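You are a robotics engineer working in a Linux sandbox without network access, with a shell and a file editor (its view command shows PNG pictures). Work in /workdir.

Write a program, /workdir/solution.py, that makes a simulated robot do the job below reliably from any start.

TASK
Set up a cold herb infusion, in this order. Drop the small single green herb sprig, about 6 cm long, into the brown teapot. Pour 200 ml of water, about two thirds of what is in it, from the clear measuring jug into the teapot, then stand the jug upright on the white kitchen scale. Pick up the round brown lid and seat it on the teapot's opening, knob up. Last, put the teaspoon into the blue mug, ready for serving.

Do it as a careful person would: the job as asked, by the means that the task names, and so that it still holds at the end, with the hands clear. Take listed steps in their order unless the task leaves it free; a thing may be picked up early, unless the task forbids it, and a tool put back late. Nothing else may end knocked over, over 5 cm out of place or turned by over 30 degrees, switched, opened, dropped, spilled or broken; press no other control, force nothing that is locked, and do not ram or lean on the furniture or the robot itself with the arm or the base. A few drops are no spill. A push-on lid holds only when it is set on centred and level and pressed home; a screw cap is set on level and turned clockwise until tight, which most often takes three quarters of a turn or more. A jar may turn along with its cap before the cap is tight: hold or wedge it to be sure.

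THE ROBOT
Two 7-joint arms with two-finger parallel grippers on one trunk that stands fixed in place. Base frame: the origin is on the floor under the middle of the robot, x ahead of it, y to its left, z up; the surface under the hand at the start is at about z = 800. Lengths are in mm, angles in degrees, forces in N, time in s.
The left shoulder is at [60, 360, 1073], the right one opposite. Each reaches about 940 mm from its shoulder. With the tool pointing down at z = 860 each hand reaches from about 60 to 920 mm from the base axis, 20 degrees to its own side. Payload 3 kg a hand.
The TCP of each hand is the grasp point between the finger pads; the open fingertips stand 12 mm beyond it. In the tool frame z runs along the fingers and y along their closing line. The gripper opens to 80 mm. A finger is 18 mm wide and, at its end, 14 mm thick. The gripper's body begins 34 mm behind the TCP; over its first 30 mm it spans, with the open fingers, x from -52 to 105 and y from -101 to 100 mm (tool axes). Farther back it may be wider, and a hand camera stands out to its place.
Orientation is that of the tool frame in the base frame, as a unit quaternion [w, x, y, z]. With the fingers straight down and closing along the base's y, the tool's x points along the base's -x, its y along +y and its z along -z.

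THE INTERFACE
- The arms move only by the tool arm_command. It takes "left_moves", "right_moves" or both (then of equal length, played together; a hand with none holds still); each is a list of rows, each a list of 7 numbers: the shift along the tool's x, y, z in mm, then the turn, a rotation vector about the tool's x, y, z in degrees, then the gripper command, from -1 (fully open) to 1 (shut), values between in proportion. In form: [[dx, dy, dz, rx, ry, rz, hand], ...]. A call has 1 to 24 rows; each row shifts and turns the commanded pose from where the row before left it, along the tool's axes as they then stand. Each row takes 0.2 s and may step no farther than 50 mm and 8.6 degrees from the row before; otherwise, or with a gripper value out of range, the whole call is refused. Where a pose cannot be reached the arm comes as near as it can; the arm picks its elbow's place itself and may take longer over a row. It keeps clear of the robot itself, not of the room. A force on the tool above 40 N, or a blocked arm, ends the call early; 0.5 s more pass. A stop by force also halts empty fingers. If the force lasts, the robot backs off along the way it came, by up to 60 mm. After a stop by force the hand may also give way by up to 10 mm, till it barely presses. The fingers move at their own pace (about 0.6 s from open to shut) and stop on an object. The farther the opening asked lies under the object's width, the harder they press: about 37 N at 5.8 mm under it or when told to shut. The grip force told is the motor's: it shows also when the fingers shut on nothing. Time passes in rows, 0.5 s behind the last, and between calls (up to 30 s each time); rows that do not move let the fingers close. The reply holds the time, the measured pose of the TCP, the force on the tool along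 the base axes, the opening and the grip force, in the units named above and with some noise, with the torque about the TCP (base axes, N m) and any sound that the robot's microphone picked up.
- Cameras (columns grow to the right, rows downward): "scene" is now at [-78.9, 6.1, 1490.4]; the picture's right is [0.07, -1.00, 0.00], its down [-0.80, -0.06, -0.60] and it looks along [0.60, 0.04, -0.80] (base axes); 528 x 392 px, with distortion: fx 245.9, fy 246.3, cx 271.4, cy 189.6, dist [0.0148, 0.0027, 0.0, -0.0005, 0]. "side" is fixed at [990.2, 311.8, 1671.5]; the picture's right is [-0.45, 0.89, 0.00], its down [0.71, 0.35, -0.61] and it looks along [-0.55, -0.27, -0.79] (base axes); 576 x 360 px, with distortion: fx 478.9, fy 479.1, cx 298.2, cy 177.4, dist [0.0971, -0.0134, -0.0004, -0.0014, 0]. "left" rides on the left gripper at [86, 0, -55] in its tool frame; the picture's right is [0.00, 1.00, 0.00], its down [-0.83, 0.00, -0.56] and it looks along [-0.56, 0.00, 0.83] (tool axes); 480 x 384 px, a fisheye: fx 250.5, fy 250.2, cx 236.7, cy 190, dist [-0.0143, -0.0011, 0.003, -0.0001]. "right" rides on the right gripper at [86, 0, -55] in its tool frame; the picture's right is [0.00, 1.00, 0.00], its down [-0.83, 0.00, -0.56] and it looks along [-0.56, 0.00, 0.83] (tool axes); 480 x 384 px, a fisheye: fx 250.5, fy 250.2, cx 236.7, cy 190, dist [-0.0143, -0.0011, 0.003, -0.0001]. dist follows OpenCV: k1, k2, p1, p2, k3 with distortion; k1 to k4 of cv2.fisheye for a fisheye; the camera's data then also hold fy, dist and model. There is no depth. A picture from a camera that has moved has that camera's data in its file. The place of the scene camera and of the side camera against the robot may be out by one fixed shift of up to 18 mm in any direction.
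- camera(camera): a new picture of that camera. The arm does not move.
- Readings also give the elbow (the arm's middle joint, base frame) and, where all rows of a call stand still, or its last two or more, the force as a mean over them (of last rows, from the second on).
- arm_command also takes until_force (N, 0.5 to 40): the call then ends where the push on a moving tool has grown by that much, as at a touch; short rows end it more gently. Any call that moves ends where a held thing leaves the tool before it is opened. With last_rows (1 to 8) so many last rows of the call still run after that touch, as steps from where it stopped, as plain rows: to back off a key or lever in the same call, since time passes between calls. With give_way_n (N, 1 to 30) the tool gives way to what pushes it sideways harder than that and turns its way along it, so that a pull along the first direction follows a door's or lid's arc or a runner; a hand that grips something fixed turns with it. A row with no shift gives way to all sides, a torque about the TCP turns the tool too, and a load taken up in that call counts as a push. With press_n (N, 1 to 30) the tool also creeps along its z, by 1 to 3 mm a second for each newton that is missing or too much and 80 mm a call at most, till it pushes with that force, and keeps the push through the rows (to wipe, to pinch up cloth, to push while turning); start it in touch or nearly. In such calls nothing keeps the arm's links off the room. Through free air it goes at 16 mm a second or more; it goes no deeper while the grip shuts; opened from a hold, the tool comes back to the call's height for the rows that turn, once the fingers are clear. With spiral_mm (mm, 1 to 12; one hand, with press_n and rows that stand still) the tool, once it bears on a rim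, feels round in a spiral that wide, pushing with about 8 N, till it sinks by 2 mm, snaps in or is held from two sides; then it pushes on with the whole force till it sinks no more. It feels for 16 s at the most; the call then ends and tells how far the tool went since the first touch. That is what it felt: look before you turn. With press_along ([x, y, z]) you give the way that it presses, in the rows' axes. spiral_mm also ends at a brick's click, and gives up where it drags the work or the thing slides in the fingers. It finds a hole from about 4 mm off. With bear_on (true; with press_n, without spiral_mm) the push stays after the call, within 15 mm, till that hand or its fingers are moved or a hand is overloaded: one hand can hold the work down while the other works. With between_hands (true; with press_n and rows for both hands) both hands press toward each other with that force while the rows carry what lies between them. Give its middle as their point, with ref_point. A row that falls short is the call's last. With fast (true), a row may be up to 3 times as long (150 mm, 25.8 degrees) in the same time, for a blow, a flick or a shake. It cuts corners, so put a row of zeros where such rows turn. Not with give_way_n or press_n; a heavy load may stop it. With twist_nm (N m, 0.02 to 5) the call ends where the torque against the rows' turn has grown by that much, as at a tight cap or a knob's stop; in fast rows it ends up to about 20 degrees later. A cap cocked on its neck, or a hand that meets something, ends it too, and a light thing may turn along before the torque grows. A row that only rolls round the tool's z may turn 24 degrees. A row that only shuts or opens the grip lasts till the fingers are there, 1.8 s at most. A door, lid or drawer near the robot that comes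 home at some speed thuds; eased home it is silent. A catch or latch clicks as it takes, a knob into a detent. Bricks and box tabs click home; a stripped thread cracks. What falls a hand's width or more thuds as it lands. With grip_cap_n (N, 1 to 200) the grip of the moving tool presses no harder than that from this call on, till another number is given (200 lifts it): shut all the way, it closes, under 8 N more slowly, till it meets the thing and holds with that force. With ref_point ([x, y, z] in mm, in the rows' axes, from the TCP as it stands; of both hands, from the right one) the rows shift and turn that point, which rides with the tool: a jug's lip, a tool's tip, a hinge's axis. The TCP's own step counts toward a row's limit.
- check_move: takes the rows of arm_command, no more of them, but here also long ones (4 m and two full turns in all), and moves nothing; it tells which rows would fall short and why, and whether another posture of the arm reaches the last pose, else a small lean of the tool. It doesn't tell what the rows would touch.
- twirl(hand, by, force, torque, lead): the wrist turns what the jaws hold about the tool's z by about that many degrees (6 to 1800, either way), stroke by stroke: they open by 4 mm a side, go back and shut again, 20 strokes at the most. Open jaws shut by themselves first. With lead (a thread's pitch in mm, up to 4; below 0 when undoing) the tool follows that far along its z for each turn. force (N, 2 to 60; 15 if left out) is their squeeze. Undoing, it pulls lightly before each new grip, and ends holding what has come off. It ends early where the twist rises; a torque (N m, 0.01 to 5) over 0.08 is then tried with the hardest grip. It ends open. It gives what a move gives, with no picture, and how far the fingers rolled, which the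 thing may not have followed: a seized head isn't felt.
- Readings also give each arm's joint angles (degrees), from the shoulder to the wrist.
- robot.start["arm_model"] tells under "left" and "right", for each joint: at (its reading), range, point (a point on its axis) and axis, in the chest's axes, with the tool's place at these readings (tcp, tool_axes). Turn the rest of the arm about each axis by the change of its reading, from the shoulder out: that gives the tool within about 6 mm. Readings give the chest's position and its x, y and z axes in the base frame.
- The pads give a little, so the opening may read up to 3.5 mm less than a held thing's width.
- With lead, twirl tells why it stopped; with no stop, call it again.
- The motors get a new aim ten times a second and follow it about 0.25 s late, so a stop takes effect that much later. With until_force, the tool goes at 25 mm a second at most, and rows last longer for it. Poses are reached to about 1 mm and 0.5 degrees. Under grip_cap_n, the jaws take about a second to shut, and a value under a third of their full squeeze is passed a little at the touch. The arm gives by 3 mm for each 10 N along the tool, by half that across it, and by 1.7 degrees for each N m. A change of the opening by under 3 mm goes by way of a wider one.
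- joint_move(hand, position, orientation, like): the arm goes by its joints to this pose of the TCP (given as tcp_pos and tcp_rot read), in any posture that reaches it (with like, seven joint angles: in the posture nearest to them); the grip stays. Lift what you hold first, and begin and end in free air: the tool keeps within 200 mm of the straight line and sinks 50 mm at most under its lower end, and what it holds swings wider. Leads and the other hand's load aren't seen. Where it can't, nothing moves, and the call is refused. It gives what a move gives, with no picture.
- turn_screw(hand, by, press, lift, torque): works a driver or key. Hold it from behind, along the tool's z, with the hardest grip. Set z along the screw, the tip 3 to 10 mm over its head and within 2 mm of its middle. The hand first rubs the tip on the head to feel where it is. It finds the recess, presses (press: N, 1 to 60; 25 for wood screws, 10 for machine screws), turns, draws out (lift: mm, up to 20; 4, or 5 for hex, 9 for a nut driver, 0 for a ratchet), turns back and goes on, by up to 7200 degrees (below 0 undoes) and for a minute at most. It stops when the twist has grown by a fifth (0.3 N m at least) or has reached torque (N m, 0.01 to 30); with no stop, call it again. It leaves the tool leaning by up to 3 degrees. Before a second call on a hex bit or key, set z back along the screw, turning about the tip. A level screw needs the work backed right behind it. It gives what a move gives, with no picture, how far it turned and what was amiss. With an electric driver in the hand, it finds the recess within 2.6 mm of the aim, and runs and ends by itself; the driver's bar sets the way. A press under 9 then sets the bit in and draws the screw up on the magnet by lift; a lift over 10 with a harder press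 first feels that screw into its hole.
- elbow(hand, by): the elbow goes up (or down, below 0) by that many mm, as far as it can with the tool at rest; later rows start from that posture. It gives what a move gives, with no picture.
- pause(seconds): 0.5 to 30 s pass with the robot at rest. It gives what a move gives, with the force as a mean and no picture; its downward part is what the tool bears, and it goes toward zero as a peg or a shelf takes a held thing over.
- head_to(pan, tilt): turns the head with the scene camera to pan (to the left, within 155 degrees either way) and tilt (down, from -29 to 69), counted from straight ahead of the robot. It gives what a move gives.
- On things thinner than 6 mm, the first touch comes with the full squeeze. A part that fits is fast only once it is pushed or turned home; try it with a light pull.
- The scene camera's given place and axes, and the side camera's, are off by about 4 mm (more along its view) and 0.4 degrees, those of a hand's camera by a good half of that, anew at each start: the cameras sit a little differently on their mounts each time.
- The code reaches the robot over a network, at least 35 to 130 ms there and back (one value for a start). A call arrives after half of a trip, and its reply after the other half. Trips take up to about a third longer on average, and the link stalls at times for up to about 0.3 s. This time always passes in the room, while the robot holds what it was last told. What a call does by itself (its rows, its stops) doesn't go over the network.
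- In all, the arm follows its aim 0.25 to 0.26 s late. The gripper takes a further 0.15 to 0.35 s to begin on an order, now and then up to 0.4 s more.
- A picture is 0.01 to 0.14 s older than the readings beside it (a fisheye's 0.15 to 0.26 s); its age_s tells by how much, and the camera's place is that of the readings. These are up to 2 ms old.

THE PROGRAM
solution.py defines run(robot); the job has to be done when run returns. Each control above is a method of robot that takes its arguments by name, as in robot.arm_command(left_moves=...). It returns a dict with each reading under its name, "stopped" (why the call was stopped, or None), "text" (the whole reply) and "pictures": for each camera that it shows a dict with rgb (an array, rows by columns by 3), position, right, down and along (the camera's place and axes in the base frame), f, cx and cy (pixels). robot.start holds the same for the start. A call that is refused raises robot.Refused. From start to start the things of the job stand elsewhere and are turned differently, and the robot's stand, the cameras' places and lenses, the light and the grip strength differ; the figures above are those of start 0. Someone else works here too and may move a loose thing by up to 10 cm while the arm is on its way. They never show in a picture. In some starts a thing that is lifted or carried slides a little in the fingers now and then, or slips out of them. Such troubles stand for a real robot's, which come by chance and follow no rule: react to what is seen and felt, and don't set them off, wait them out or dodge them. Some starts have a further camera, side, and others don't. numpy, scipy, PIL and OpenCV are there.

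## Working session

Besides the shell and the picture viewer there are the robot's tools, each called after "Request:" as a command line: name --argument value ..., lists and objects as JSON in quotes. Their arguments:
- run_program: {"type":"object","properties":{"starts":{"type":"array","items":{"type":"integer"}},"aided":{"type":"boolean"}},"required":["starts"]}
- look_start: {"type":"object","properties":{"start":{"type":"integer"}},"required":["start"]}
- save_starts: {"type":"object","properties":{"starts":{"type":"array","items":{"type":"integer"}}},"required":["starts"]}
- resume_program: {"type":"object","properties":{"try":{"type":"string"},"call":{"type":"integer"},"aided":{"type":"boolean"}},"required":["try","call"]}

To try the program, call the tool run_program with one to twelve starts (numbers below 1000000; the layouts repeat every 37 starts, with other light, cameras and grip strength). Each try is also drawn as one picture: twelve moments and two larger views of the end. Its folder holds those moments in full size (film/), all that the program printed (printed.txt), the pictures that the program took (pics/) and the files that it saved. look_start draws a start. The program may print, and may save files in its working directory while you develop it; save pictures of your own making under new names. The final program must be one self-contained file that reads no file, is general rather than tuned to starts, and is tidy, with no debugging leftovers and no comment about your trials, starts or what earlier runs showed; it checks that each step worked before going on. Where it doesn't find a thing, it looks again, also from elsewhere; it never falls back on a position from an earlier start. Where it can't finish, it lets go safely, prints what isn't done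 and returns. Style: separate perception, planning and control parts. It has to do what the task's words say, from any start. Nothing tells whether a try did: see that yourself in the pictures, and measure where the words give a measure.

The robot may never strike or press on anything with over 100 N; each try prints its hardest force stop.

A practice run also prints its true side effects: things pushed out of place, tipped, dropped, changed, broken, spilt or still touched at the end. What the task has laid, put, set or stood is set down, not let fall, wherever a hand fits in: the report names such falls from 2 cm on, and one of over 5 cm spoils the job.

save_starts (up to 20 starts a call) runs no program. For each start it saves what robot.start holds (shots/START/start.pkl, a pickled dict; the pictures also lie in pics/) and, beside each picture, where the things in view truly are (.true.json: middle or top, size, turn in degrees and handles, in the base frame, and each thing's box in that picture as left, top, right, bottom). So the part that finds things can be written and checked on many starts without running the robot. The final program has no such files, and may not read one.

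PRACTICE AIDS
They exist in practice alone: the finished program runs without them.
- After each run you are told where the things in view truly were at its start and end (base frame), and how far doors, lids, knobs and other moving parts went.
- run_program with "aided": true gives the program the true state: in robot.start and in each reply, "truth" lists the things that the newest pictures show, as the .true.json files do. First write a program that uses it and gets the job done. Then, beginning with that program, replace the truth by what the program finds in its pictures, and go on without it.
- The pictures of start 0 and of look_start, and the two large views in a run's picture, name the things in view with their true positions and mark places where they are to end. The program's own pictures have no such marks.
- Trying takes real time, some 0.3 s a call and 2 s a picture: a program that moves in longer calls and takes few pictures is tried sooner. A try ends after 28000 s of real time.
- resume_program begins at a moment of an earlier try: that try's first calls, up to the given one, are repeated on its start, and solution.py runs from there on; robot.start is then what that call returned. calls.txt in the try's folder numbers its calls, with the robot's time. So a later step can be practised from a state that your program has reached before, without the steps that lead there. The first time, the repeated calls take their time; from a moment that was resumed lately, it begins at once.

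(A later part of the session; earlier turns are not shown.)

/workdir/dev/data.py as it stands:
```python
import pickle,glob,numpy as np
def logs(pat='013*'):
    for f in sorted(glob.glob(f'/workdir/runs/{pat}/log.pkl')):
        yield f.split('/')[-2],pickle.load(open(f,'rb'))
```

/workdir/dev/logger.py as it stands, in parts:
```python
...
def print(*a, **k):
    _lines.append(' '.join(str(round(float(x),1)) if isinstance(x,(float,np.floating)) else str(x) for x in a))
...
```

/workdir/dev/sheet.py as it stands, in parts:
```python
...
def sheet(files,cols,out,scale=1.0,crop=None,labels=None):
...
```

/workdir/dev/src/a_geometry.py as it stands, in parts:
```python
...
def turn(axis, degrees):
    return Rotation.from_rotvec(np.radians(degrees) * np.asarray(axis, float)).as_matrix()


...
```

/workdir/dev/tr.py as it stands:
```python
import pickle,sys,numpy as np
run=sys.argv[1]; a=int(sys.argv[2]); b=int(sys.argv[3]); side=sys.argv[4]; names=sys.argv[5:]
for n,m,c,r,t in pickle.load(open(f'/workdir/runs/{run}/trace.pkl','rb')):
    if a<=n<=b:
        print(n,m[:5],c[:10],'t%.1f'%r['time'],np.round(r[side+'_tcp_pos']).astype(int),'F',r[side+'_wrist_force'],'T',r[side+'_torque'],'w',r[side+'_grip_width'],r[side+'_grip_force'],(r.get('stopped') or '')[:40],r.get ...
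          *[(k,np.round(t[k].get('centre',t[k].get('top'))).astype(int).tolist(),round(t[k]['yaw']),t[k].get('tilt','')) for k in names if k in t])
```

Request:
run_program --starts '[9,11,12,54,24,28,29,36]' --aided true

```text
start 9: the program ran to its end; ended at 421 s after 236 calls; force stops 0; side effects: none; picture: runs/014_start9/film.png
truly, at the start (base frame, mm): marjoram sprig middle [382.0, -16.0, 806.0], turned -111.0 degrees; teapot middle [596.0, -50.0, 859.0], turned 0.0 degrees; measuring jug middle [457.0, 181.0, 872.0], turned 173.0 degrees; kitchen scale pan top [478.0, 350.0, 818.0], turned -90.0 degrees; teapot lid middle [413.0, -127.0, 820.0], turned 2.0 degrees; teaspoon middle [493.0, -425.0, 807.0], turned -177.0 degrees; mug middle [387.0, -319.0, 847.0], turned 143.0 degrees; lemon sign middle [744.0, 210.0, 928.0], turned -84.0 degrees; rose sign middle [783.0, 122.0, 929.0], turned -90.0 degrees; bottle cap middle [703.0, 299.0, 913.0], turned 162.0 degrees; rose jar clasp middle [704.0, 112.0, 910.0], turned to 9.0 degrees (shut 184.0, open 9.0); bottle cap middle [657.0, 355.0, 913.0], turned 3.0 degrees; bottle cap middle [697.0, 341.0, 894.0], turned 108.0 degrees; dropper cap middle [745.0, 298.0, 875.0], turned 160.0 degrees; bottle cap middle [772.0, 331.0, 913.0], turned 175.0 degrees; lavender jar clasp middle [803.0, 285.0, 911.0], turned to 9.0 degrees (shut 184.0, open 9.0)
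truly, at the end (base frame, mm): marjoram sprig middle [629.0, -43.0, 834.0], turned 144.0 degrees; teapot middle [596.0, -50.0, 859.0], turned 0.0 degrees; measuring jug middle [474.0, 338.0, 890.0], turned -131.0 degrees; kitchen scale pan top [478.0, 350.0, 818.0], turned -90.0 degrees; teapot lid middle [599.0, -50.0, 929.0], turned 2.0 degrees; teaspoon middle [332.0, -479.0, 808.0], turned -18.0 degrees; mug middle [386.0, -319.0, 847.0], turned 144.0 degrees; bottle cap middle [657.0, 355.0, 913.0], turned 3.0 degrees; dropper cap middle [655.0, 397.0, 875.0], turned -117.0 degrees; dropper cap middle [683.0, 422.0, 875.0], turned -134.0 degrees; dropper cap middle [695.0, 380.0, 875.0], turned 73.0 degrees; bottle cap middle [703.0, 299.0, 913.0], turned 162.0 degrees; bottle cap middle [697.0, 341.0, 894.0], turned 108.0 degrees; wire lever middle [799.0, 495.0, 1017.0], turned to 0.0 degrees (shut 34.0, open 0.0); oil bottle middle [732.0, 397.0, 904.0], turned -161.0 degrees; bottle stopper middle [815.0, 508.0, 1065.0], turned to 0.0 degrees (shut 0.0, open 115.0)
truly, parts that move: rose jar clasp turns from 184 (shut) to 9 (open) degrees: 9 at the start, 9 to 9 on the way, 9 at the end; lavender jar clasp turns from 184 (shut) to 9 (open) degrees: 9 at the start, 9 to 9 on the way, 9 at the end; wire lever turns from 34 (shut) to 0 (open) degrees: 0 at the start, 0 to 0 on the way, 0 at the end; bottle stopper turns from 0 (shut) to 115 (open) degrees: 0 at the start, 0 to 0 on the way, 0 at the end; chamomile jar clasp turns from 184 (shut) to 9 (open) degrees: 9 at the start, 9 to 9 on the way, 9 at the end; bottle drawer slides from 0 (shut) to 310 (open) mm: 0 at the start, 0 to 0 on the way, 0 at the end; kitchen scale tare button slides from 0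 (shut) to 2 (open) mm: -0 at the start, -0 to -0 on the way, -0 at the end; rose jar lid turns from 0 (shut) to 221 (open) degrees: 221 at the start, 221 to 221 on the way, 221 at the end
 1 [-187. -154.   14.   30.] | jug width 4.0 31.4 | tilt 73.1 3.9 | stand 0.0 | lid width 18.8 | lid touch True -0.8 18.8 | shifting the spoon | Setback: the fingers missed the spoon: they shut to 1.5 mm. | shifting the spoon | spoon width 4.3 | spoon tilt 23 | Setback: the spoon slipped out of the hand. | shifting the spoon |   [171] heard: thud |   moved spoon 53.4 | spoon width 5.6 | spoon tilt 18 | Setback: the spoon slipped out of the hand. | shifting the spoon |   [200] heard: thud |   moved spoon 195.8 | Setback: the right arm stopped in row 10 (right hand): the force on the tool changed by as much as was asked; the commanded pose now lies on the row's line, as far along as the tool got. | shifting the spoon | spoon width 5.0 | spoon tilt 176 | Setback: there is no free place for the spoon. | Stopping: there is no free place for the spoon. Not done: the teaspoon is not in the mug.

start 11: the program ran to its end; ended at 241 s after 147 calls; force stops 0; side effects: none; picture: runs/014_start11/film.png
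truly, at the start (base frame, mm): marjoram sprig middle [407.0, 145.0, 806.0], turned -109.0 degrees; teapot middle [593.0, -42.0, 859.0], turned -17.0 degrees; measuring jug middle [564.0, 191.0, 872.0], turned 170.0 degrees; kitchen scale pan top [478.0, 400.0, 818.0], turned -90.0 degrees; teapot lid middle [357.0, 46.0, 820.0], turned 9.0 degrees; teaspoon middle [399.0, -242.0, 807.0], turned -16.0 degrees; mug middle [582.0, -308.0, 847.0], turned -78.0 degrees; lemon sign middle [744.0, 260.0, 928.0], turned -84.0 degrees; bottle cap middle [658.0, 405.0, 913.0], turned 3.0 degrees; bottle cap middle [703.0, 349.0, 913.0], turned 162.0 degrees; bottle cap middle [697.0, 391.0, 894.0], turned 108.0 degrees; dropper cap middle [655.0, 447.0, 875.0], turned -117.0 degrees; bottle stopper middle [815.0, 558.0, 1065.0], turned to 0.0 degrees (shut 0.0, open 115.0); dropper cap middle [695.0, 430.0, 875.0], turned 73.0 degrees; bottle cap middle [772.0, 381.0, 913.0], turned 175.0 degrees; wire lever middle [799.0, 545.0, 1017.0], turned to 0.0 degrees (shut 34.0, open 0.0)
truly, at the end (base frame, mm): marjoram sprig middle [598.0, -38.0, 834.0], turned -114.0 degrees; teapot middle [593.0, -42.0, 859.0], turned -17.0 degrees; measuring jug middle [473.0, 388.0, 890.0], turned -135.0 degrees; kitchen scale pan top [478.0, 400.0, 818.0], turned -90.0 degrees; teapot lid middle [597.0, -44.0, 929.0], turned 12.0 degrees; teaspoon middle [572.0, -281.0, 865.0], turned -58.0 degrees; mug middle [582.0, -308.0, 847.0], turned -78.0 degrees; bottle cap middle [658.0, 405.0, 913.0], turned 3.0 degrees; dropper cap middle [655.0, 447.0, 875.0], turned -117.0 degrees; bottle cap middle [703.0, 349.0, 913.0], turned 162.0 degrees; dropper cap middle [683.0, 472.0, 875.0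], turned -134.0 degrees; dropper cap middle [695.0, 430.0, 875.0], turned 73.0 degrees; bottle cap middle [697.0, 391.0, 894.0], turned 108.0 degrees; lemon sign middle [744.0, 260.0, 928.0], turned -84.0 degrees; oil bottle middle [658.0, 405.0, 863.0], turned 3.0 degrees; oil bottle middle [732.0, 447.0, 904.0], turned -161.0 degrees
truly, parts that move: bottle stopper turns from 0 (shut) to 115 (open) degrees: 0 at the start, 0 to 0 on the way, 0 at the end; wire lever turns from 34 (shut) to 0 (open) degrees: 0 at the start, 0 to 0 on the way, 0 at the end; rose jar clasp turns from 184 (shut) to 9 (open) degrees: 9 at the start, 9 to 9 on the way, 9 at the end; chamomile jar clasp turns from 184 (shut) to 9 (open) degrees: 9 at the start, 9 to 9 on the way, 9 at the end; rose jar lid turns from 0 (shut) to 221 (open) degrees: 221 at the start, 221 to 221 on the way, 221 at the end; kitchen scale tare button slides from 0 (shut) to 2 (open) mm: -0 at the start, -0 to -0 on the way, -0 at the end; bottle drawer slides from 0 (shut) to 310 (open) mm: 0 at the start, 0 to 0 on the way, 0 at the end; packing drawer slides from 0 (shut) to 310 (open) mm: 0 at the start, 0 to 0 on the way, 0 at the end
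sprig width 27.4 | sprig touch False |   [28] heard: thud | pour plan 1 1 [-190. -166.   23.   30.] | jug width 3.9 32.9 | tilt 73.6 3.8 | stand 2.1 | lid width 18.6 | lid touch True -0.9 18.7 | spoon width 5.9 | spoon tilt 1 | spoon touch False 0.0 [120.  22. 120.]

start 12: the program ran to its end; ended at 384 s after 219 calls; force stops 0; side effects: none; picture: runs/014_start12/film.png
truly, at the start (base frame, mm): marjoram sprig middle [478.0, 75.0, 806.0], turned 38.0 degrees; teapot middle [696.0, 0.0, 859.0], turned 0.0 degrees; measuring jug middle [526.0, 207.0, 872.0], turned -166.0 degrees; kitchen scale pan top [578.0, 400.0, 818.0], turned -90.0 degrees; teapot lid middle [485.0, -34.0, 820.0], turned -22.0 degrees; teaspoon middle [498.0, -263.0, 807.0], turned 31.0 degrees; mug middle [676.0, -264.0, 847.0], turned 54.0 degrees; kitchen scale tare button middle [474.0, 345.0, 819.0], slid to -0.0 (shut 0.0, open 2.0); kitchen scale middle [560.0, 400.0, 809.0], turned -90.0 degrees; bottle cap middle [758.0, 405.0, 913.0], turned 3.0 degrees; lemon sign middle [844.0, 260.0, 928.0], turned -84.0 degrees; rose jar clasp middle [804.0, 162.0, 910.0], turned to 9.0 degrees (shut 184.0, open 9.0); bottle cap middle [803.0, 349.0, 913.0], turned 162.0 degrees; dropper cap middle [755.0, 447.0, 875.0], turned -117.0 degrees; bottle cap middle [797.0, 391.0, 894.0], turned 108.0 degrees
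truly, at the end (base frame, mm): marjoram sprig middle [716.0, 1.0, 834.0], turned -60.0 degrees; teapot middle [696.0, 0.0, 859.0], turned 0.0 degrees; measuring jug middle [573.0, 389.0, 890.0], turned -135.0 degrees; kitchen scale pan top [578.0, 400.0, 818.0], turned -90.0 degrees; teapot lid middle [697.0, -1.0, 929.0], turned -37.0 degrees; teaspoon middle [659.0, -279.0, 864.0], turned -16.0 degrees; mug middle [677.0, -266.0, 847.0], turned 58.0 degrees; kitchen scale tare button middle [474.0, 345.0, 819.0], slid to -0.0 (shut 0.0, open 2.0); bottle cap middle [758.0, 405.0, 913.0], turned 3.0 degrees; kitchen scale middle [560.0, 400.0, 809.0], turned -90.0 degrees; dropper cap middle [755.0, 447.0, 875.0], turned -117.0 degrees; flour scoop middle [610.0, -455.0, 821.0], turned 174.0 degrees; dropper cap middle [783.0, 472.0, 875.0], turned -134.0 degrees; bottle cap middle [803.0, 349.0, 913.0], turned 162.0 degrees; dropper cap middle [795.0, 430.0, 875.0], turned 73.0 degrees; bottle cap middle [797.0, 391.0, 894.0], turned 108.0 degrees
truly, parts that move: kitchen scale tare button slides from 0 (shut) to 2 (open) mm: -0 at the start, -0 to -0 on the way, -0 at the end; rose jar clasp turns from 184 (shut) to 9 (open) degrees: 9 at the start, 9 to 9 on the way, 9 at the end; chamomile jar clasp turns from 184 (shut) to 9 (open) degrees: 9 at the start, 9 to 9 on the way, 9 at the end; bottle drawer slides from 0 (shut) to 310 (open) mm: 0 at the start, 0 to 0 on the way, 0 at the end; rose jar lid turns from 0 (shut) to 221 (open) degrees: 221 at the start, 221 to 221 on the way, 221 at the end; packing drawer slides from 0 (shut) to 310 (open) mm: 0 at the start, 0 to 0 on the way, 0 at the end
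rm stopped in row 6 (right hand): the force on the tool changed by as much as was asked; the commanded pose now lies on the row's line, as far along as the tool got. | shifting the spoon | Setback: the fingers missed the spoon: they shut to 0.0 mm. | shifting the spoon | Setback: the right arm stopped in row 18 (right hand): the force on the tool changed by as much as was asked; the commanded pose now lies on the row's line, as far along as the tool got. | shifting the spoon | Setback: the right arm stopped in row 22 (right hand): the force on the tool changed by as much as was asked; the commanded pose now lies on the row's line, as far along as the tool got. | Stopping: the right arm stopped in row 22 (right hand): the force on the tool changed by as much as was asked; the commanded pose now lies on the row's line, as far along as the tool got. Not done: the teaspoon is not in the mug.

start 54: the program ran to its end; ended at 447 s after 251 calls; force stops 0; side effects: none; picture: runs/014_start54/film.png
truly, at the start (base frame, mm): marjoram sprig middle [350.0, 164.0, 806.0], turned -158.0 degrees; teapot middle [596.0, 0.0, 859.0], turned 0.0 degrees; measuring jug middle [547.0, 193.0, 872.0], turned -29.0 degrees; kitchen scale pan top [478.0, 400.0, 818.0], turned -90.0 degrees; teapot lid middle [385.0, -66.0, 820.0], turned -55.0 degrees; teaspoon middle [450.0, -170.0, 807.0], turned 0.0 degrees; mug middle [412.0, -239.0, 847.0], turned -4.0 degrees; lemon sign middle [744.0, 260.0, 928.0], turned -84.0 degrees; bottle cap middle [658.0, 405.0, 913.0], turned 3.0 degrees; bottle cap middle [703.0, 349.0, 913.0], turned 162.0 degrees; rose sign middle [783.0, 172.0, 929.0], turned -90.0 degrees; rose jar clasp middle [704.0, 162.0,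 910.0], turned to 9.0 degrees (shut 184.0, open 9.0); bottle cap middle [697.0, 391.0, 894.0], turned 108.0 degrees; dropper cap middle [655.0, 447.0, 875.0], turned -117.0 degrees; dropper cap middle [695.0, 430.0, 875.0], turned 73.0 degrees; dropper cap middle [745.0, 348.0, 875.0], turned 160.0 degrees
truly, at the end (base frame, mm): marjoram sprig middle [577.0, -12.0, 834.0], turned 118.0 degrees; teapot middle [596.0, 0.0, 859.0], turned 0.0 degrees; measuring jug middle [489.0, 387.0, 890.0], turned -62.0 degrees; kitchen scale pan top [478.0, 400.0, 818.0], turned -90.0 degrees; teapot lid middle [599.0, 0.0, 929.0], turned -55.0 degrees; teaspoon middle [515.0, -311.0, 808.0], turned 161.0 degrees; mug middle [412.0, -239.0, 847.0], turned -4.0 degrees; bottle cap middle [658.0, 405.0, 913.0], turned 3.0 degrees; dropper cap middle [655.0, 447.0, 875.0], turned -117.0 degrees; bottle cap middle [703.0, 349.0, 913.0], turned 162.0 degrees; dropper cap middle [683.0, 472.0, 875.0], turned -134.0 degrees; dropper cap middle [695.0, 430.0, 875.0], turned 73.0 degrees; bottle cap middle [697.0, 391.0, 894.0], turned 108.0 degrees; lemon sign middle [744.0, 260.0, 928.0], turned -84.0 degrees; oil bottle middle [658.0, 405.0, 863.0], turned 3.0 degrees; oil bottle middle [732.0, 447.0, 904.0], turned -161.0 degrees
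truly, parts that move: rose jar clasp turns from 184 (shut) to 9 (open) degrees: 9 at the start, 9 to 9 on the way, 9 at the end; chamomile jar clasp turns from 184 (shut) to 9 (open) degrees: 9 at the start, 9 to 9 on the way, 9 at the end; rose jar lid turns from 0 (shut) to 221 (open) degrees: 221 at the start, 221 to 221 on the way, 221 at the end; kitchen scale tare button slides from 0 (shut) to 2 (open) mm: -0 at the start, -0 to -0 on the way, -0 at the end; bottle drawer slides from 0 (shut) to 310 (open) mm: 0 at the start, 0 to 0 on the way, 0 at the end; packing drawer slides from 0 (shut) to 310 (open) mm: 0 at the start, 0 to 0 on the way, 0 at the end
n | spoon width 4.8 | spoon tilt 29 | Setback: the spoon slipped out of the hand. |   [151] heard: thud |   moved spoon 15.2 | spoon width 6.3 | spoon tilt 176 | Setback: the mug is out of reach. | spoon width 6.0 | spoon tilt 13 | Setback: the spoon slipped out of the hand. | shifting the spoon |   [209] heard: thud |   moved spoon 94.0 | spoon width 5.0 | spoon tilt 176 |   [223] stopped in row 19 (right hand): the arm was blocked (hand on something outside); the comma | Setback: the right arm stopped in row 19 (right hand): the arm was blocked (hand on something outside); the commanded pose is now the measured one. | shifting the spoon | spoon width 5.6 |   [249] stopped in row 8 (right hand): the held thing left the tool; the commanded pose is now the | Setback: the spoon slipped out of the hand. | Stopping: the spoon slipped out of the hand. Not done: the teaspoon is not in the mug.

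start 24: the program ran to its end; ended at 532 s after 295 calls; force stops 0; side effects: teaspoon was dropped, not set down; picture: runs/014_start24/film.png
truly, at the start (base frame, mm): marjoram sprig middle [401.0, 188.0, 806.0], turned -56.0 degrees; teapot middle [646.0, 0.0, 859.0], turned 0.0 degrees; measuring jug middle [631.0, 187.0, 872.0], turned 35.0 degrees; kitchen scale pan top [528.0, 400.0, 818.0], turned -90.0 degrees; teapot lid middle [438.0, -80.0, 820.0], turned 64.0 degrees; teaspoon middle [634.0, -211.0, 807.0], turned 156.0 degrees; mug middle [558.0, -334.0, 847.0], turned -1.0 degrees; lemon sign middle [794.0, 260.0, 928.0], turned -84.0 degrees; bottle cap middle [708.0, 405.0, 913.0], turned 3.0 degrees; bottle cap middle [753.0, 349.0, 913.0], turned 162.0 degrees; rose jar clasp middle [754.0, 162.0, 910.0], turned to 9.0 degrees (shut 184.0, open 9.0); rose sign middle [833.0, 172.0, 929.0], turned -90.0 degrees; bottle cap middle [747.0, 391.0, 894.0], turned 108.0 degrees; dropper cap middle [705.0, 447.0, 875.0], turned -117.0 degrees; kitchen scale tare button middle [424.0, 345.0, 819.0], slid to -0.0 (shut 0.0, open 2.0); dropper cap middle [745.0, 430.0, 875.0], turned 73.0 degrees
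truly, at the end (base frame, mm): marjoram sprig middle [659.0, -13.0, 834.0], turned -11.0 degrees; teapot middle [646.0, 0.0, 859.0], turned 0.0 degrees; measuring jug middle [538.0, 414.0, 890.0], turned 62.0 degrees; kitchen scale pan top [528.0, 400.0, 818.0], turned -90.0 degrees; teapot lid middle [649.0, 0.0, 929.0], turned 69.0 degrees; teaspoon middle [528.0, -333.0, 866.0], turned 0.0 degrees; mug middle [559.0, -332.0, 847.0], turned -1.0 degrees; bottle cap middle [708.0, 405.0, 913.0], turned 3.0 degrees; dropper cap middle [705.0, 447.0, 875.0], turned -117.0 degrees; kitchen scale middle [510.0, 400.0, 809.0], turned -90.0 degrees; bottle cap middle [753.0, 349.0, 913.0], turned 162.0 degrees; dropper cap middle [733.0, 472.0, 875.0], turned -134.0 degrees; dropper cap middle [745.0, 430.0, 875.0], turned 73.0 degrees; kitchen scale tare button middle [424.0, 345.0, 819.0], slid to -0.0 (shut 0.0, open 2.0); bottle cap middle [747.0, 391.0, 894.0], turned 108.0 degrees; flour scoop middle [560.0, -455.0, 821.0], turned 174.0 degrees
truly, parts that move: rose jar clasp turns from 184 (shut) to 9 (open) degrees: 9 at the start, 9 to 9 on the way, 9 at the end; kitchen scale tare button slides from 0 (shut) to 2 (open) mm: -0 at the start, -0 to -0 on the way, -0 at the end; chamomile jar clasp turns from 184 (shut) to 9 (open) degrees: 9 at the start, 9 to 9 on the way, 9 at the end; bottle drawer slides from 0 (shut) to 310 (open) mm: 0 at the start, 0 to 0 on the way, 0 at the end; rose jar lid turns from 0 (shut) to 221 (open) degrees: 221 at the start, 221 to 221 on the way, 221 at the end; packing drawer slides from 0 (shut) to 310 (open) mm: 0 at the start, 0 to 0 on the way, 0 at the end
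sprig touch False | pour plan 1 -1 [35. 62. 39. 16.] | jug width 4.2 33.4 | tilt 73.7 4.1 | stand 0.6 |   moved lid 90.6 | Setback: the lid has been moved. | lid width 18.7 | lid touch True 0.1 18.7 | shifting the spoon | spoon width 4.9 | spoon tilt 27 | Setback: the spoon slipped out of the hand. | shifting the spoon |   [166] heard: thud |   moved spoon 48.3 | spoon width 6.8 | spoon tilt 16 | spoon width 6.0 | spoon tilt 20 | Setback: the spoon slipped out of the hand. | shifting the spoon |   [216] heard: thud, thud |   moved spoon 25.6 | spoon width 4.8 | spoon tilt 59 | Setback: the right arm stopped in row 22 (right hand): the force on the tool changed by as much as was asked; the commanded pose now lies on the row's line, as far along as the tool got. | shifting the spoon | spoon width 27.3 | spoon tilt 17 | spoon width 5.9 | spoon tilt 0 | spoon touch False 0.0 [180.  22. 180.]

start 28: the program ran to its end; ended at 358 s after 227 calls; force stops 0; side effects: none; picture: runs/014_start28/film.png
truly, at the start (base frame, mm): marjoram sprig middle [456.0, 108.0, 806.0], turned 79.0 degrees; teapot middle [646.0, 50.0, 859.0], turned 0.0 degrees; measuring jug middle [450.0, 251.0, 872.0], turned -87.0 degrees; kitchen scale pan top [528.0, 450.0, 818.0], turned -90.0 degrees; teapot lid middle [432.0, -17.0, 820.0], turned 73.0 degrees; teaspoon middle [562.0, -193.0, 807.0], turned -179.0 degrees; mug middle [554.0, -291.0, 847.0], turned -7.0 degrees; lemon sign middle [794.0, 310.0, 928.0], turned -84.0 degrees; bottle cap middle [708.0, 455.0, 913.0], turned 3.0 degrees; bottle cap middle [753.0, 399.0, 913.0], turned 162.0 degrees; bottle cap middle [747.0, 441.0, 894.0], turned 108.0 degrees; dropper cap middle [705.0, 497.0, 875.0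], turned -117.0 degrees; rose jar clasp middle [754.0, 212.0, 910.0], turned to 9.0 degrees (shut 184.0, open 9.0); dropper cap middle [745.0, 480.0, 875.0], turned 73.0 degrees; rose sign middle [833.0, 222.0, 929.0], turned -90.0 degrees; dropper cap middle [795.0, 398.0, 875.0], turned 160.0 degrees
truly, at the end (base frame, mm): marjoram sprig middle [673.0, 40.0, 831.0], turned 15.0 degrees; teapot middle [646.0, 50.0, 859.0], turned 0.0 degrees; measuring jug middle [532.0, 436.0, 890.0], turned -96.0 degrees; kitchen scale pan top [528.0, 450.0, 818.0], turned -90.0 degrees; teapot lid middle [650.0, 51.0, 929.0], turned 73.0 degrees; teaspoon middle [561.0, -190.0, 807.0], turned -178.0 degrees; mug middle [554.0, -291.0, 847.0], turned -7.0 degrees; bottle cap middle [708.0, 455.0, 913.0], turned 3.0 degrees; dropper cap middle [705.0, 497.0, 875.0], turned -117.0 degrees; bottle cap middle [753.0, 399.0, 913.0], turned 162.0 degrees; kitchen scale tare button middle [424.0, 395.0, 819.0], slid to -0.0 (shut 0.0, open 2.0); kitchen scale middle [510.0, 450.0, 809.0], turned -90.0 degrees; flour scoop middle [560.0, -405.0, 821.0], turned 174.0 degrees; bottle cap middle [747.0, 441.0, 894.0], turned 108.0 degrees; lemon sign middle [794.0, 310.0, 928.0], turned -84.0 degrees; dropper cap middle [745.0, 480.0, 875.0], turned 73.0 degrees
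truly, parts that move: rose jar clasp turns from 184 (shut) to 9 (open) degrees: 9 at the start, 9 to 9 on the way, 9 at the end; kitchen scale tare button slides from 0 (shut) to 2 (open) mm: -0 at the start, -0 to -0 on the way, -0 at the end; chamomile jar clasp turns from 184 (shut) to 9 (open) degrees: 9 at the start, 9 to 9 on the way, 9 at the end; bottle drawer slides from 0 (shut) to 310 (open) mm: 0 at the start, 0 to 0 on the way, 0 at the end; rose jar lid turns from 0 (shut) to 221 (open) degrees: 221 at the start, 221 to 221 on the way, 221 at the end; packing drawer slides from 0 (shut) to 310 (open) mm: 0 at the start, 0 to 0 on the way, 0 at the end
sprig width 25.2 | sprig touch False | pour plan 1 1 [-87. -94.  21.  30.] | jug width 4.0 33.2 | tilt 73.5 4.1 | stand 1.0 | lid width 19.1 | lid touch True 0.2 19.1 | shifting the spoon | Setback: the fingers missed the spoon: they shut to 0.0 mm. | shifting the spoon | Setback: the fingers missed the spoon: they shut to 0.0 mm. | shifting the spoon | Setback: the fingers missed the spoon: they shut to 0.0 mm. | shifting the spoon | Setback: the fingers missed the spoon: they shut to 0.1 mm. | shifting the spoon | Setback: the fingers missed the spoon: they shut to 0.1 mm. | Stopping: the fingers missed the spoon: they shut to 0.1 mm. Not done: the teaspoon is not in the mug.

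start 29: the program ran to its end; ended at 274 s after 164 calls; force stops 0; side effects: none; picture: runs/014_start29/film.png
truly, at the start (base frame, mm): marjoram sprig middle [355.0, 164.0, 806.0], turned -136.0 degrees; teapot middle [596.0, 50.0, 859.0], turned 0.0 degrees; measuring jug middle [587.0, 258.0, 872.0], turned 17.0 degrees; kitchen scale pan top [478.0, 450.0, 818.0], turned -90.0 degrees; teapot lid middle [384.0, 36.0, 820.0], turned -149.0 degrees; teaspoon middle [466.0, -163.0, 807.0], turned 46.0 degrees; mug middle [575.0, -293.0, 847.0], turned -12.0 degrees; lemon sign middle [744.0, 310.0, 928.0], turned -84.0 degrees; rose jar clasp middle [704.0, 212.0, 910.0], turned to 9.0 degrees (shut 184.0, open 9.0); rose sign middle [783.0, 223.0, 929.0], turned -90.0 degrees; bottle cap middle [703.0, 399.0, 913.0], turned 162.0 degrees; bottle cap middle [657.0, 455.0, 913.0], turned 3.0 degrees; bottle cap middle [697.0, 441.0, 894.0], turned 108.0 degrees; ramekin middle [710.0, -200.0, 823.0], turned -90.0 degrees; dropper cap middle [655.0, 497.0, 875.0], turned -117.0 degrees; dropper cap middle [745.0, 398.0, 875.0], turned 160.0 degrees
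truly, at the end (base frame, mm): marjoram sprig middle [583.0, 69.0, 833.0], turned 130.0 degrees; teapot middle [596.0, 50.0, 859.0], turned 0.0 degrees; measuring jug middle [490.0, 460.0, 890.0], turned 56.0 degrees; kitchen scale pan top [478.0, 450.0, 818.0], turned -90.0 degrees; teapot lid middle [599.0, 50.0, 929.0], turned -149.0 degrees; teaspoon middle [548.0, -297.0, 866.0], turned 44.0 degrees; mug middle [575.0, -293.0, 847.0], turned -12.0 degrees; bottle cap middle [657.0, 455.0, 913.0], turned 3.0 degrees; bottle cap middle [703.0, 399.0, 913.0], turned 162.0 degrees; dropper cap middle [655.0, 497.0, 875.0], turned -117.0 degrees; lemon sign middle [744.0, 310.0, 928.0], turned -84.0 degrees; bottle cap middle [697.0, 441.0, 894.0], turned 108.0 degrees; dropper cap middle [695.0, 480.0, 875.0], turned 73.0 degrees; dropper cap middle [683.0, 523.0, 875.0], turned -134.0 degrees; oil bottle middle [657.0, 455.0, 863.0], turned 3.0 degrees; flour scoop middle [510.0, -405.0, 821.0], turned 174.0 degrees
truly, parts that move: rose jar clasp turns from 184 (shut) to 9 (open) degrees: 9 at the start, -0 to 9 on the way, -0 at the end; chamomile jar clasp turns from 184 (shut) to 9 (open) degrees: 9 at the start, 9 to 9 on the way, 9 at the end; rose jar lid turns from 0 (shut) to 221 (open) degrees: 221 at the start, 221 to 221 on the way, 221 at the end; kitchen scale tare button slides from 0 (shut) to 2 (open) mm: -0 at the start, -0 to -0 on the way, -0 at the end; bottle drawer slides from 0 (shut) to 310 (open) mm: 0 at the start, 0 to 0 on the way, 0 at the end; packing drawer slides from 0 (shut) to 310 (open) mm: 0 at the start, 0 to 0 on the way, 0 at the end
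  moved sprig 58.5 | Setback: the sprig has been moved. | sprig width 27.5 | sprig touch False | pour plan 1 -1 [17. 62. 37.  5.] | jug width 3.9 22.8 | tilt 73.4 3.0 | stand 26.8 | lid width 19.1 | lid touch True -0.9 19.1 | spoon width 6.3 | spoon tilt 2 | spoon touch False 0.0 [225.  22.  45.]

start 36: the program ran to its end; ended at 325 s after 188 calls; force stops 0; side effects: none; picture: runs/014_start36/film.png
truly, at the start (base frame, mm): marjoram sprig middle [386.0, 281.0, 806.0], turned 128.0 degrees; teapot middle [596.0, 50.0, 859.0], turned 0.0 degrees; measuring jug middle [571.0, 239.0, 872.0], turned 75.0 degrees; kitchen scale pan top [478.0, 450.0, 818.0], turned -90.0 degrees; teapot lid middle [394.0, 33.0, 820.0], turned -119.0 degrees; teaspoon middle [359.0, -194.0, 807.0], turned 63.0 degrees; mug middle [497.0, -134.0, 847.0], turned -89.0 degrees; bottle cap middle [658.0, 455.0, 913.0], turned 3.0 degrees; lemon sign middle [744.0, 310.0, 928.0], turned -84.0 degrees; bottle cap middle [703.0, 399.0, 913.0], turned 162.0 degrees; dropper cap middle [655.0, 497.0, 875.0], turned -117.0 degrees; bottle cap middle [697.0, 441.0, 894.0], turned 108.0 degrees; ramekin middle [710.0, -200.0, 823.0], turned -90.0 degrees; bottle cap middle [850.0, -270.0, 906.0], turned -90.0 degrees; dropper cap middle [695.0, 480.0, 875.0], turned 73.0 degrees; kitchen scale tare button middle [374.0, 395.0, 819.0], slid to -0.0 (shut 0.0, open 2.0)
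truly, at the end (base frame, mm): marjoram sprig middle [631.0, 58.0, 835.0], turned 122.0 degrees; teapot middle [596.0, 50.0, 859.0], turned 0.0 degrees; measuring jug middle [485.0, 464.0, 890.0], turned 76.0 degrees; kitchen scale pan top [478.0, 450.0, 818.0], turned -90.0 degrees; teapot lid middle [598.0, 51.0, 929.0], turned -114.0 degrees; teaspoon middle [496.0, -102.0, 867.0], turned -90.0 degrees; mug middle [497.0, -134.0, 847.0], turned -89.0 degrees; bottle cap middle [658.0, 455.0, 913.0], turned 3.0 degrees; bottle cap middle [703.0, 399.0, 913.0], turned 162.0 degrees; dropper cap middle [655.0, 497.0, 875.0], turned -117.0 degrees; lemon sign middle [744.0, 310.0, 928.0], turned -84.0 degrees; bottle cap middle [697.0, 441.0, 894.0], turned 108.0 degrees; dropper cap middle [695.0, 480.0, 875.0], turned 73.0 degrees; dropper cap middle [683.0, 522.0, 875.0], turned -134.0 degrees; oil bottle middle [658.0, 455.0, 863.0], turned 3.0 degrees; flour scoop middle [510.0, -405.0, 821.0], turned 174.0 degrees
truly, parts that move: kitchen scale tare button slides from 0 (shut) to 2 (open) mm: -0 at the start, -0 to -0 on the way, -0 at the end; rose jar clasp turns from 184 (shut) to 9 (open) degrees: 9 at the start, 9 to 9 on the way, 9 at the end; chamomile jar clasp turns from 184 (shut) to 9 (open) degrees: 9 at the start, 9 to 9 on the way, 9 at the end; rose jar lid turns from 0 (shut) to 221 (open) degrees: 221 at the start, 221 to 221 on the way, 221 at the end; bottle drawer slides from 0 (shut) to 310 (open) mm: 0 at the start, 0 to 0 on the way, 0 at the end; packing drawer slides from 0 (shut) to 310 (open) mm: 0 at the start, 0 to 0 on the way, 0 at the end
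sprig width 26.7 |   [22] stopped in row 8 (right hand): the held thing left the tool; the commanded pose is now the | Setback: the sprig slipped out of the hand. | sprig width 26.8 | sprig touch False | pour plan 1 1 [-285. -286.   25.   30.] | jug width 4.1 43.1 | tilt 73.6 4.1 | stand 0.1 | lid width 19.0 | lid touch True -0.1 18.7 | shifting the spoon | spoon width 5.2 | spoon tilt 1 | spoon width 5.8 | spoon tilt 0 | spoon touch False 0.0 [90. 22. 90.]
```

```bash
cd /workdir/dev
cat > sp.py <<'EOF'
import pickle,sys
exec(open('src/a_geometry.py').read())
np.set_printoptions(precision=0,suppress=True,linewidth=200)
for run in sys.argv[1:]:
    T=pickle.load(open(f'/workdir/runs/{run}/trace.pkl','rb'));print(run)
    prev=None
    for i,(n,m,c,r,t) in enumerate(T):
        if 'spoon' not in t or i+3>len(T): continue
        if prev and prev[0]['right_grip_force']<5 and r['right_grip_force']>5 and r['right_tcp_pos'][2]<830 and 'spoon' in prev[1]:
            s=prev[1]['spoon']
            if np.hypot(*(np.array(s['centre'])-r['right_tcp_pos'])[:2])<90:
                w,x,y,z=r['right_tcp_rot'];A=turn(Z,-s['yaw'])@Rotation.from_quat([x,y,z,w]).as_matrix();p=turn(Z,-s['yaw'])@(np.array(r['right_tcp_pos'])-[*s['centre'][:2],800])
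                low=min((p+A@[a,b,12])[2] for a in(-9,9) for b in (-2,2))
                print(' ',n,'tcp',p,'pitch %.0f skew %.0f face %s low %.1f'%(np.degrees(np.arcsin(A[0,2])),np.degrees(np.arctan(A[0,1]/A[1,1])),A[0,0]>0,low),'tilt0',s['tilt'],'F',r['right_grip_force'],'w',[T[k][3]['right_grip_width'] for k in range(i,min(i+5,len(T)))],'tilt',[T[k][4].get('spoon',{}).get('tilt') for k in range(i,min(i+5,len(T)))])
        prev=(r,t)
EOF
python3 sp.py 014_start9 014_start11 014_start12 014_start54 014_start24 014_start28 014_start29 014_start36 013_start2 013_start5 013_start6; cut -c1-90 ../runs/014_start12/out.txt | tail -n 14
```

```text
014_start9
  130 tcp [13.  0. 14.] pitch 0 skew 30 face False low 2.1 tilt0 0 F 31.1 w [1.5, 44.0, 44.0, 44.0, 44.0] tilt [94, 0, 0, 0, 0]
  152 tcp [12. -0. 14.] pitch 0 skew 15 face False low 2.0 tilt0 0 F 31.2 w [4.3, 4.3, 4.3, 4.4, 4.4] tilt [23, 23, 23, 32, 32]
  181 tcp [-18.  -0.  18.] pitch 15 skew -14 face False low 3.5 tilt0 5 F 31.0 w [5.6, 5.6, 5.6, 5.6, 5.6] tilt [18, 18, 18, 25, 26]
  228 tcp [ 3.  0. 15.] pitch -15 skew 0 face False low 1.1 tilt0 176 F 30.9 w [5.0, 4.9, 4.9, 4.9, 4.9] tilt [176, 176, 176, 176, 176]
014_start11
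  131 tcp [-17.  -0.  17.] pitch 14 skew 0 face True low 2.9 tilt0 0 F 33.1 w [5.9, 5.9, 5.9, 5.9, 5.9] tilt [0, 1, 1, 67, 67]
014_start12
  132 tcp [-17.   0.  17.] pitch 20 skew 0 face False low 2.6 tilt0 0 F 28.9 w [6.0, 6.0, 6.0, 6.0, 6.0] tilt [1, 1, 1, 67, 67]
  184 tcp [-41.   0.  26.] pitch 30 skew -0 face True low 11.3 tilt0 56 F 22.4 w [0.0, 43.9, 43.9, 43.9, 43.9] tilt [56, 56, 56, 56, 56]
014_start54
  132 tcp [17.  0. 20.] pitch -30 skew -13 face False low 5.2 tilt0 0 F 25.1 w [4.8, 4.7, 4.7, 4.7, 4.7] tilt [25, 29, 29, 39, 39]
  161 tcp [-18.   1.  17.] pitch 22 skew -0 face True low 2.6 tilt0 176 F 24.2 w [6.3, 6.3, 6.3, 6.3, 6.2] tilt [176, 176, 176, 176, 178]
  188 tcp [-19.   0.  17.] pitch 22 skew -0 face True low 2.2 tilt0 18 F 25.8 w [6.0, 6.0, 6.0, 6.0, 6.0] tilt [13, 13, 13, 57, 57]
  219 tcp [-0.  0. 16.] pitch 0 skew 0 face False low 3.6 tilt0 176 F 24.7 w [5.0, 5.0, 5.0, 5.0, 5.0] tilt [176, 176, 176, 68, 150]
  248 tcp [-1. -1. 13.] pitch 0 skew -0 face False low 1.3 tilt0 176 F 25.4 w [5.6, 0.0, 0.0, 0.0] tilt [176, 176, 176, 176]
014_start24
  147 tcp [-0. -0. 15.] pitch -0 skew -15 face True low 3.3 tilt0 0 F 34.0 w [4.9, 4.9, 4.9, 4.8, 4.8] tilt [26, 27, 27, 38, 38]
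  176 tcp [-39.   0.  15.] pitch 30 skew -0 face True low 0.3 tilt0 18 F 33.8 w [6.8, 6.8, 6.8, 6.8, 6.7] tilt [16, 16, 16, 22, 22]
  195 tcp [-19.   0.  17.] pitch 30 skew -0 face True low 2.1 tilt0 18 F 34.3 w [6.0, 6.0, 6.0, 6.0, 6.0] tilt [20, 20, 20, 51, 52]
  227 tcp [50.  0. 22.] pitch -30 skew -13 face False low 7.1 tilt0 0 F 33.7 w [4.8, 4.8, 4.8, 4.8, 4.8] tilt [58, 59, 59, 69, 71]
  260 tcp [50.  0. 20.] pitch -30 skew -13 face False low 4.6 tilt0 18 F 33.6 w [27.3, 27.3, 27.3, 27.3, 27.3] tilt [17, 17, 17, 24, 24]
  279 tcp [-20.  -1.  17.] pitch 30 skew 0 face True low 2.3 tilt0 0 F 34.3 w [5.9, 5.9, 5.9, 5.9, 5.9] tilt [0, 0, 0, 68, 68]
014_start28
  132 tcp [-39.   1.  19.] pitch 30 skew -13 face True low 4.4 tilt0 0 F 22.4 w [0.0, 43.7, 43.7, 43.7, 43.7] tilt [0, 0, 0, 0, 0]
  155 tcp [-39.  -1.  21.] pitch 30 skew -13 face True low 5.5 tilt0 0 F 24.2 w [0.0, 44.1, 44.1, 44.1, 44.1] tilt [0, 0, 0, 0, 0]
  178 tcp [-38.  -0.  20.] pitch 30 skew -13 face True low 4.5 tilt0 0 F 24.9 w [0.0, 43.7, 43.7, 43.7, 43.7] tilt [4, 13, 13, 13, 13]
  201 tcp [-39.   1.  20.] pitch 30 skew -13 face True low 4.8 tilt0 13 F 23.7 w [0.1, 44.2, 44.2, 44.2, 44.2] tilt [6, 13, 13, 13, 13]
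  224 tcp [-39.  -0.  20.] pitch 30 skew -13 face True low 4.6 tilt0 13 F 24.6 w [0.1, 43.1, 43.1, 43.1] tilt [5, 5, 5, 5]
014_start29
  148 tcp [-18.   0.  17.] pitch 20 skew -0 face False low 2.2 tilt0 0 F 23.4 w [6.3, 6.3, 6.3, 6.3, 6.3] tilt [2, 2, 2, 69, 69]
014_start36
  152 tcp [ 2. -1. 17.] pitch -15 skew 0 face False low 3.0 tilt0 0 F 42.9 w [5.2, 5.2, 5.2, 5.2, 5.2] tilt [1, 1, 1, 2, 2]
  171 tcp [-20.  -1.  17.] pitch 30 skew 0 face True low 1.9 tilt0 0 F 42.8 w [5.8, 5.8, 5.8, 5.8, 5.8] tilt [0, 0, 3, 53, 70]
013_start2
  130 tcp [-50.  -1.  17.] pitch 14 skew 0 face True low 3.1 tilt0 0 F 16.9 w [0.0, 26.1, 26.1, 26.1, 26.1] tilt [2, 5, 5, 5, 5]
  152 tcp [-15.  -1.  14.] pitch 0 skew 0 face True low 2.2 tilt0 5 F 21.8 w [6.4, 6.4, 6.4, 6.4, 6.4] tilt [4, 4, 4, 5, 5]
  171 tcp [-54.  -0.  18.] pitch 30 skew 0 face True low 3.0 tilt0 5 F 16.5 w [0.3, 26.2, 26.2, 26.2, 26.2] tilt [5, 5, 5, 5, 5]
  193 tcp [-55.   0.  18.] pitch 30 skew 0 face True low 2.8 tilt0 5 F 17.3 w [0.0, 26.1, 26.1, 26.1, 26.1] tilt [2, 18, 18, 18, 18]
  219 tcp [-53.  -1.  18.] pitch 30 skew -0 face True low 3.2 tilt0 18 F 17.7 w [0.0, 25.8, 25.8, 25.8] tilt [0, 0, 0, 0]
013_start5
  151 tcp [-46.   1.  18.] pitch 30 skew -0 face True low 3.4 tilt0 0 F 19.2 w [0.1, 26.1, 26.1, 26.1, 26.1] tilt [0, 0, 0, 0, 0]
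  173 tcp [-46.   0.  18.] pitch 30 skew 0 face True low 3.0 tilt0 0 F 20.1 w [0.0, 26.0, 26.0, 26.0, 26.0] tilt [2, 0, 0, 0, 0]
  195 tcp [-42.   0.  17.] pitch 14 skew -0 face True low 2.9 tilt0 0 F 20.2 w [0.1, 26.2, 26.2, 26.2, 26.2] tilt [3, 13, 13, 13, 13]
  217 tcp [45. -0. 14.] pitch -0 skew 0 face False low 2.5 tilt0 13 F 25.7 w [26.5, 0.0, 0.0, 0.0, 0.0] tilt [14, 5, 5, 5, 5]
  239 tcp [-50.   0.  17.] pitch 14 skew -0 face True low 2.9 tilt0 5 F 20.7 w [0.0, 26.1, 26.1, 26.1] tilt [4, 13, 13, 13]
013_start6
  130 tcp [-13.   2.  13.] pitch 0 skew -0 face True low 0.6 tilt0 0 F 31.0 w [6.3, 6.3, 6.3, 6.3, 6.3] tilt [2, 2, 2, 2, 2]
  149 tcp [-53.   1.  18.] pitch 30 skew 0 face True low 3.1 tilt0 0 F 23.1 w [0.0, 25.9, 25.9, 25.9, 25.9] tilt [0, 5, 5, 5, 5]
  171 tcp [-54.   0.  19.] pitch 30 skew -0 face True low 3.7 tilt0 5 F 24.2 w [0.0, 26.2, 26.2, 26.2, 26.2] tilt [5, 5, 5, 5, 5]
  193 tcp [-53.   1.  18.] pitch 30 skew -0 face True low 2.8 tilt0 5 F 24.4 w [0.0, 25.6, 25.6, 25.6, 25.6] tilt [1, 0, 0, 0, 0]
  215 tcp [-54.   0.  16.] pitch 30 skew 0 face True low 1.5 tilt0 0 F 30.8 w [7.8, 7.8, 7.8, 7.8, 7.8] tilt [1, 26, 27, 69, 69]
lid touch True -0.8 18.6
spoon width 6.0
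spoon tilt 1
spoon touch False 0.0 [165.  22. -15.]
Setback: the right arm fell short of its pose.
shifting the spoon
Setback: the right arm stopped in row 6 (right hand): the force on the tool changed by as 
shifting the spoon
Setback: the fingers missed the spoon: they shut to 0.0 mm.
shifting the spoon
Setback: the right arm stopped in row 18 (right hand): the force on the tool changed by as
shifting the spoon
Setback: the right arm stopped in row 22 (right hand): the force on the tool changed by as
Stopping: the right arm stopped in row 22 (right hand): the force on the tool changed by a
```

```bash
cd /workdir/dev; python3 tr.py 014_start29 64 90 left jug | cut -c1-170; python3 - <<'EOF'
from data import *; from sheet import sheet
for run,L in logs('014_start29'):
    S=[d for d in L if 60<d['call']<95 and d['tags'][1]!='survey'];print([(d['call'],d['tags'][1]) for d in S])
    sheet([d['rgb'] for d in S],4,'v.png',labels=[d['call'] for d in S],scale=0.85)
EOF
```

```text
65 arm_c play t101.8 [612 294 974] F [-0.4, 0.1, 0.5] T [-0.02, -0.01, 0.02] w 34.2 0.0   ('jug', [587, 258, 872], 17, 0)
67 arm_c play t102.8 [612 294 969] F [-0.2, 0.7, 0.2] T [0.03, 0.02, 0.02] w 34.2 0.0   ('jug', [587, 258, 872], 17, 0)
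68 arm_c play t106.2 [612 294 914] F [0.7, -0.3, -1.0] T [-0.01, -0.01, -0.01] w 34.2 0.1   ('jug', [587, 258, 872], 17, 0)
70 arm_c play t108.0 [612 294 914] F [-0.8, 0.1, 0.9] T [-0.01, -0.07, -0.09] w 3.9 22.8   ('jug', [585, 260, 873], 14, 0)
72 arm_c play t111.2 [ 613  295 1057] F [-0.4, 0.2, -4.9] T [0.16, -0.13, 0.0] w 2.8 23.2   ('jug', [586, 259, 988], 11, 1)
74 arm_c play t113.5 [ 637  180 1058] F [0.9, 1.0, -3.5] T [0.24, 0.02, -0.03] w 2.8 22.6   ('jug', [643, 135, 990], 56, 1)
77 arm_c play t118.2 [ 628  154 1048] F [0.3, -0.1, -4.3] T [-0.09, 0.1, 0.01] w 2.8 23.0   ('jug', [652, 175, 973], 46, 51)
78 arm_c play t123.7 [ 625  139 1048] F [0.0, 0.2, -4.3] T [-0.21, 0.1, -0.02] w 2.8 22.9   ('jug', [651, 174, 979], 39, 62)
79 arm_c play t128.9 [ 620  119 1054] F [0.2, 0.6, -2.1] T [-0.15, 0.09, 0.0] w 3.0 22.9   ('jug', [650, 166, 993], 26, 73)
80 pause wait t133.6 [ 620  119 1054] F [0.1, 0.0, -2.9] T [-0.15, 0.05, 0.03] w 3.0 22.8   ('jug', [650, 166, 993], 26, 73)
82 arm_c play t139.1 [ 636  180 1063] F [0.5, 0.5, -2.4] T [0.11, 0.04, 0.01] w 3.0 23.0   ('jug', [648, 153, 986], 56, 14)
83 arm_c play t140.8 [ 638  181 1061] F [2.4, 3.6, 1.2] T [0.46, -0.2, 0.1] w 3.9 22.9   ('jug', [645, 142, 989], 57, 5)
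84 arm_c play t145.8 [ 482  506 1057] F [0.4, -0.7, -2.5] T [0.18, 0.0, 0.0] w 2.7 23.0   ('jug', [489, 461, 988], 56, 0)
86 arm_c play t147.8 [483 506 971] F [-0.4, 0.3, -3.2] T [0.13, 0.02, 0.0] w 2.7 23.1   ('jug', [490, 461, 903], 56, 0)
87 arm_c play t150.0 [483 506 959] F [0.0, 1.1, -3.0] T [0.14, 0.02, 0.01] w 2.7 22.8 stopped in row 8 (left hand): the force   ('jug', [490, 460, 891], 56, 0)
88 arm_c play t151.6 [483 506 959] F [-0.4, 0.9, -0.1] T [0.01, -0.03, 0.02] w 33.7 0.0   ('jug', [490, 460, 890], 56, 0)
89 arm_c play t153.0 [ 482  509 1010] F [-0.2, -0.3, 0.1] T [0.02, -0.03, -0.02] w 33.7 0.1   ('jug', [490, 460, 890], 56, 0)
90 arm_c play t154.1 [ 483  510 1040] F [0.0, -0.2, 0.1] T [-0.01, 0.02, 0.0] w 33.7 0.0   ('jug', [490, 460, 890], 56, 0)
[(64, 'look:jug'), (66, 'look:jug'), (69, 'look:jug'), (71, 'take_jug'), (73, 'take_jug'), (75, 'look:teapot'), (76, 'pour'), (81, 'pour'), (85, 'look:scale'), (92, 'stand_jug')]
```

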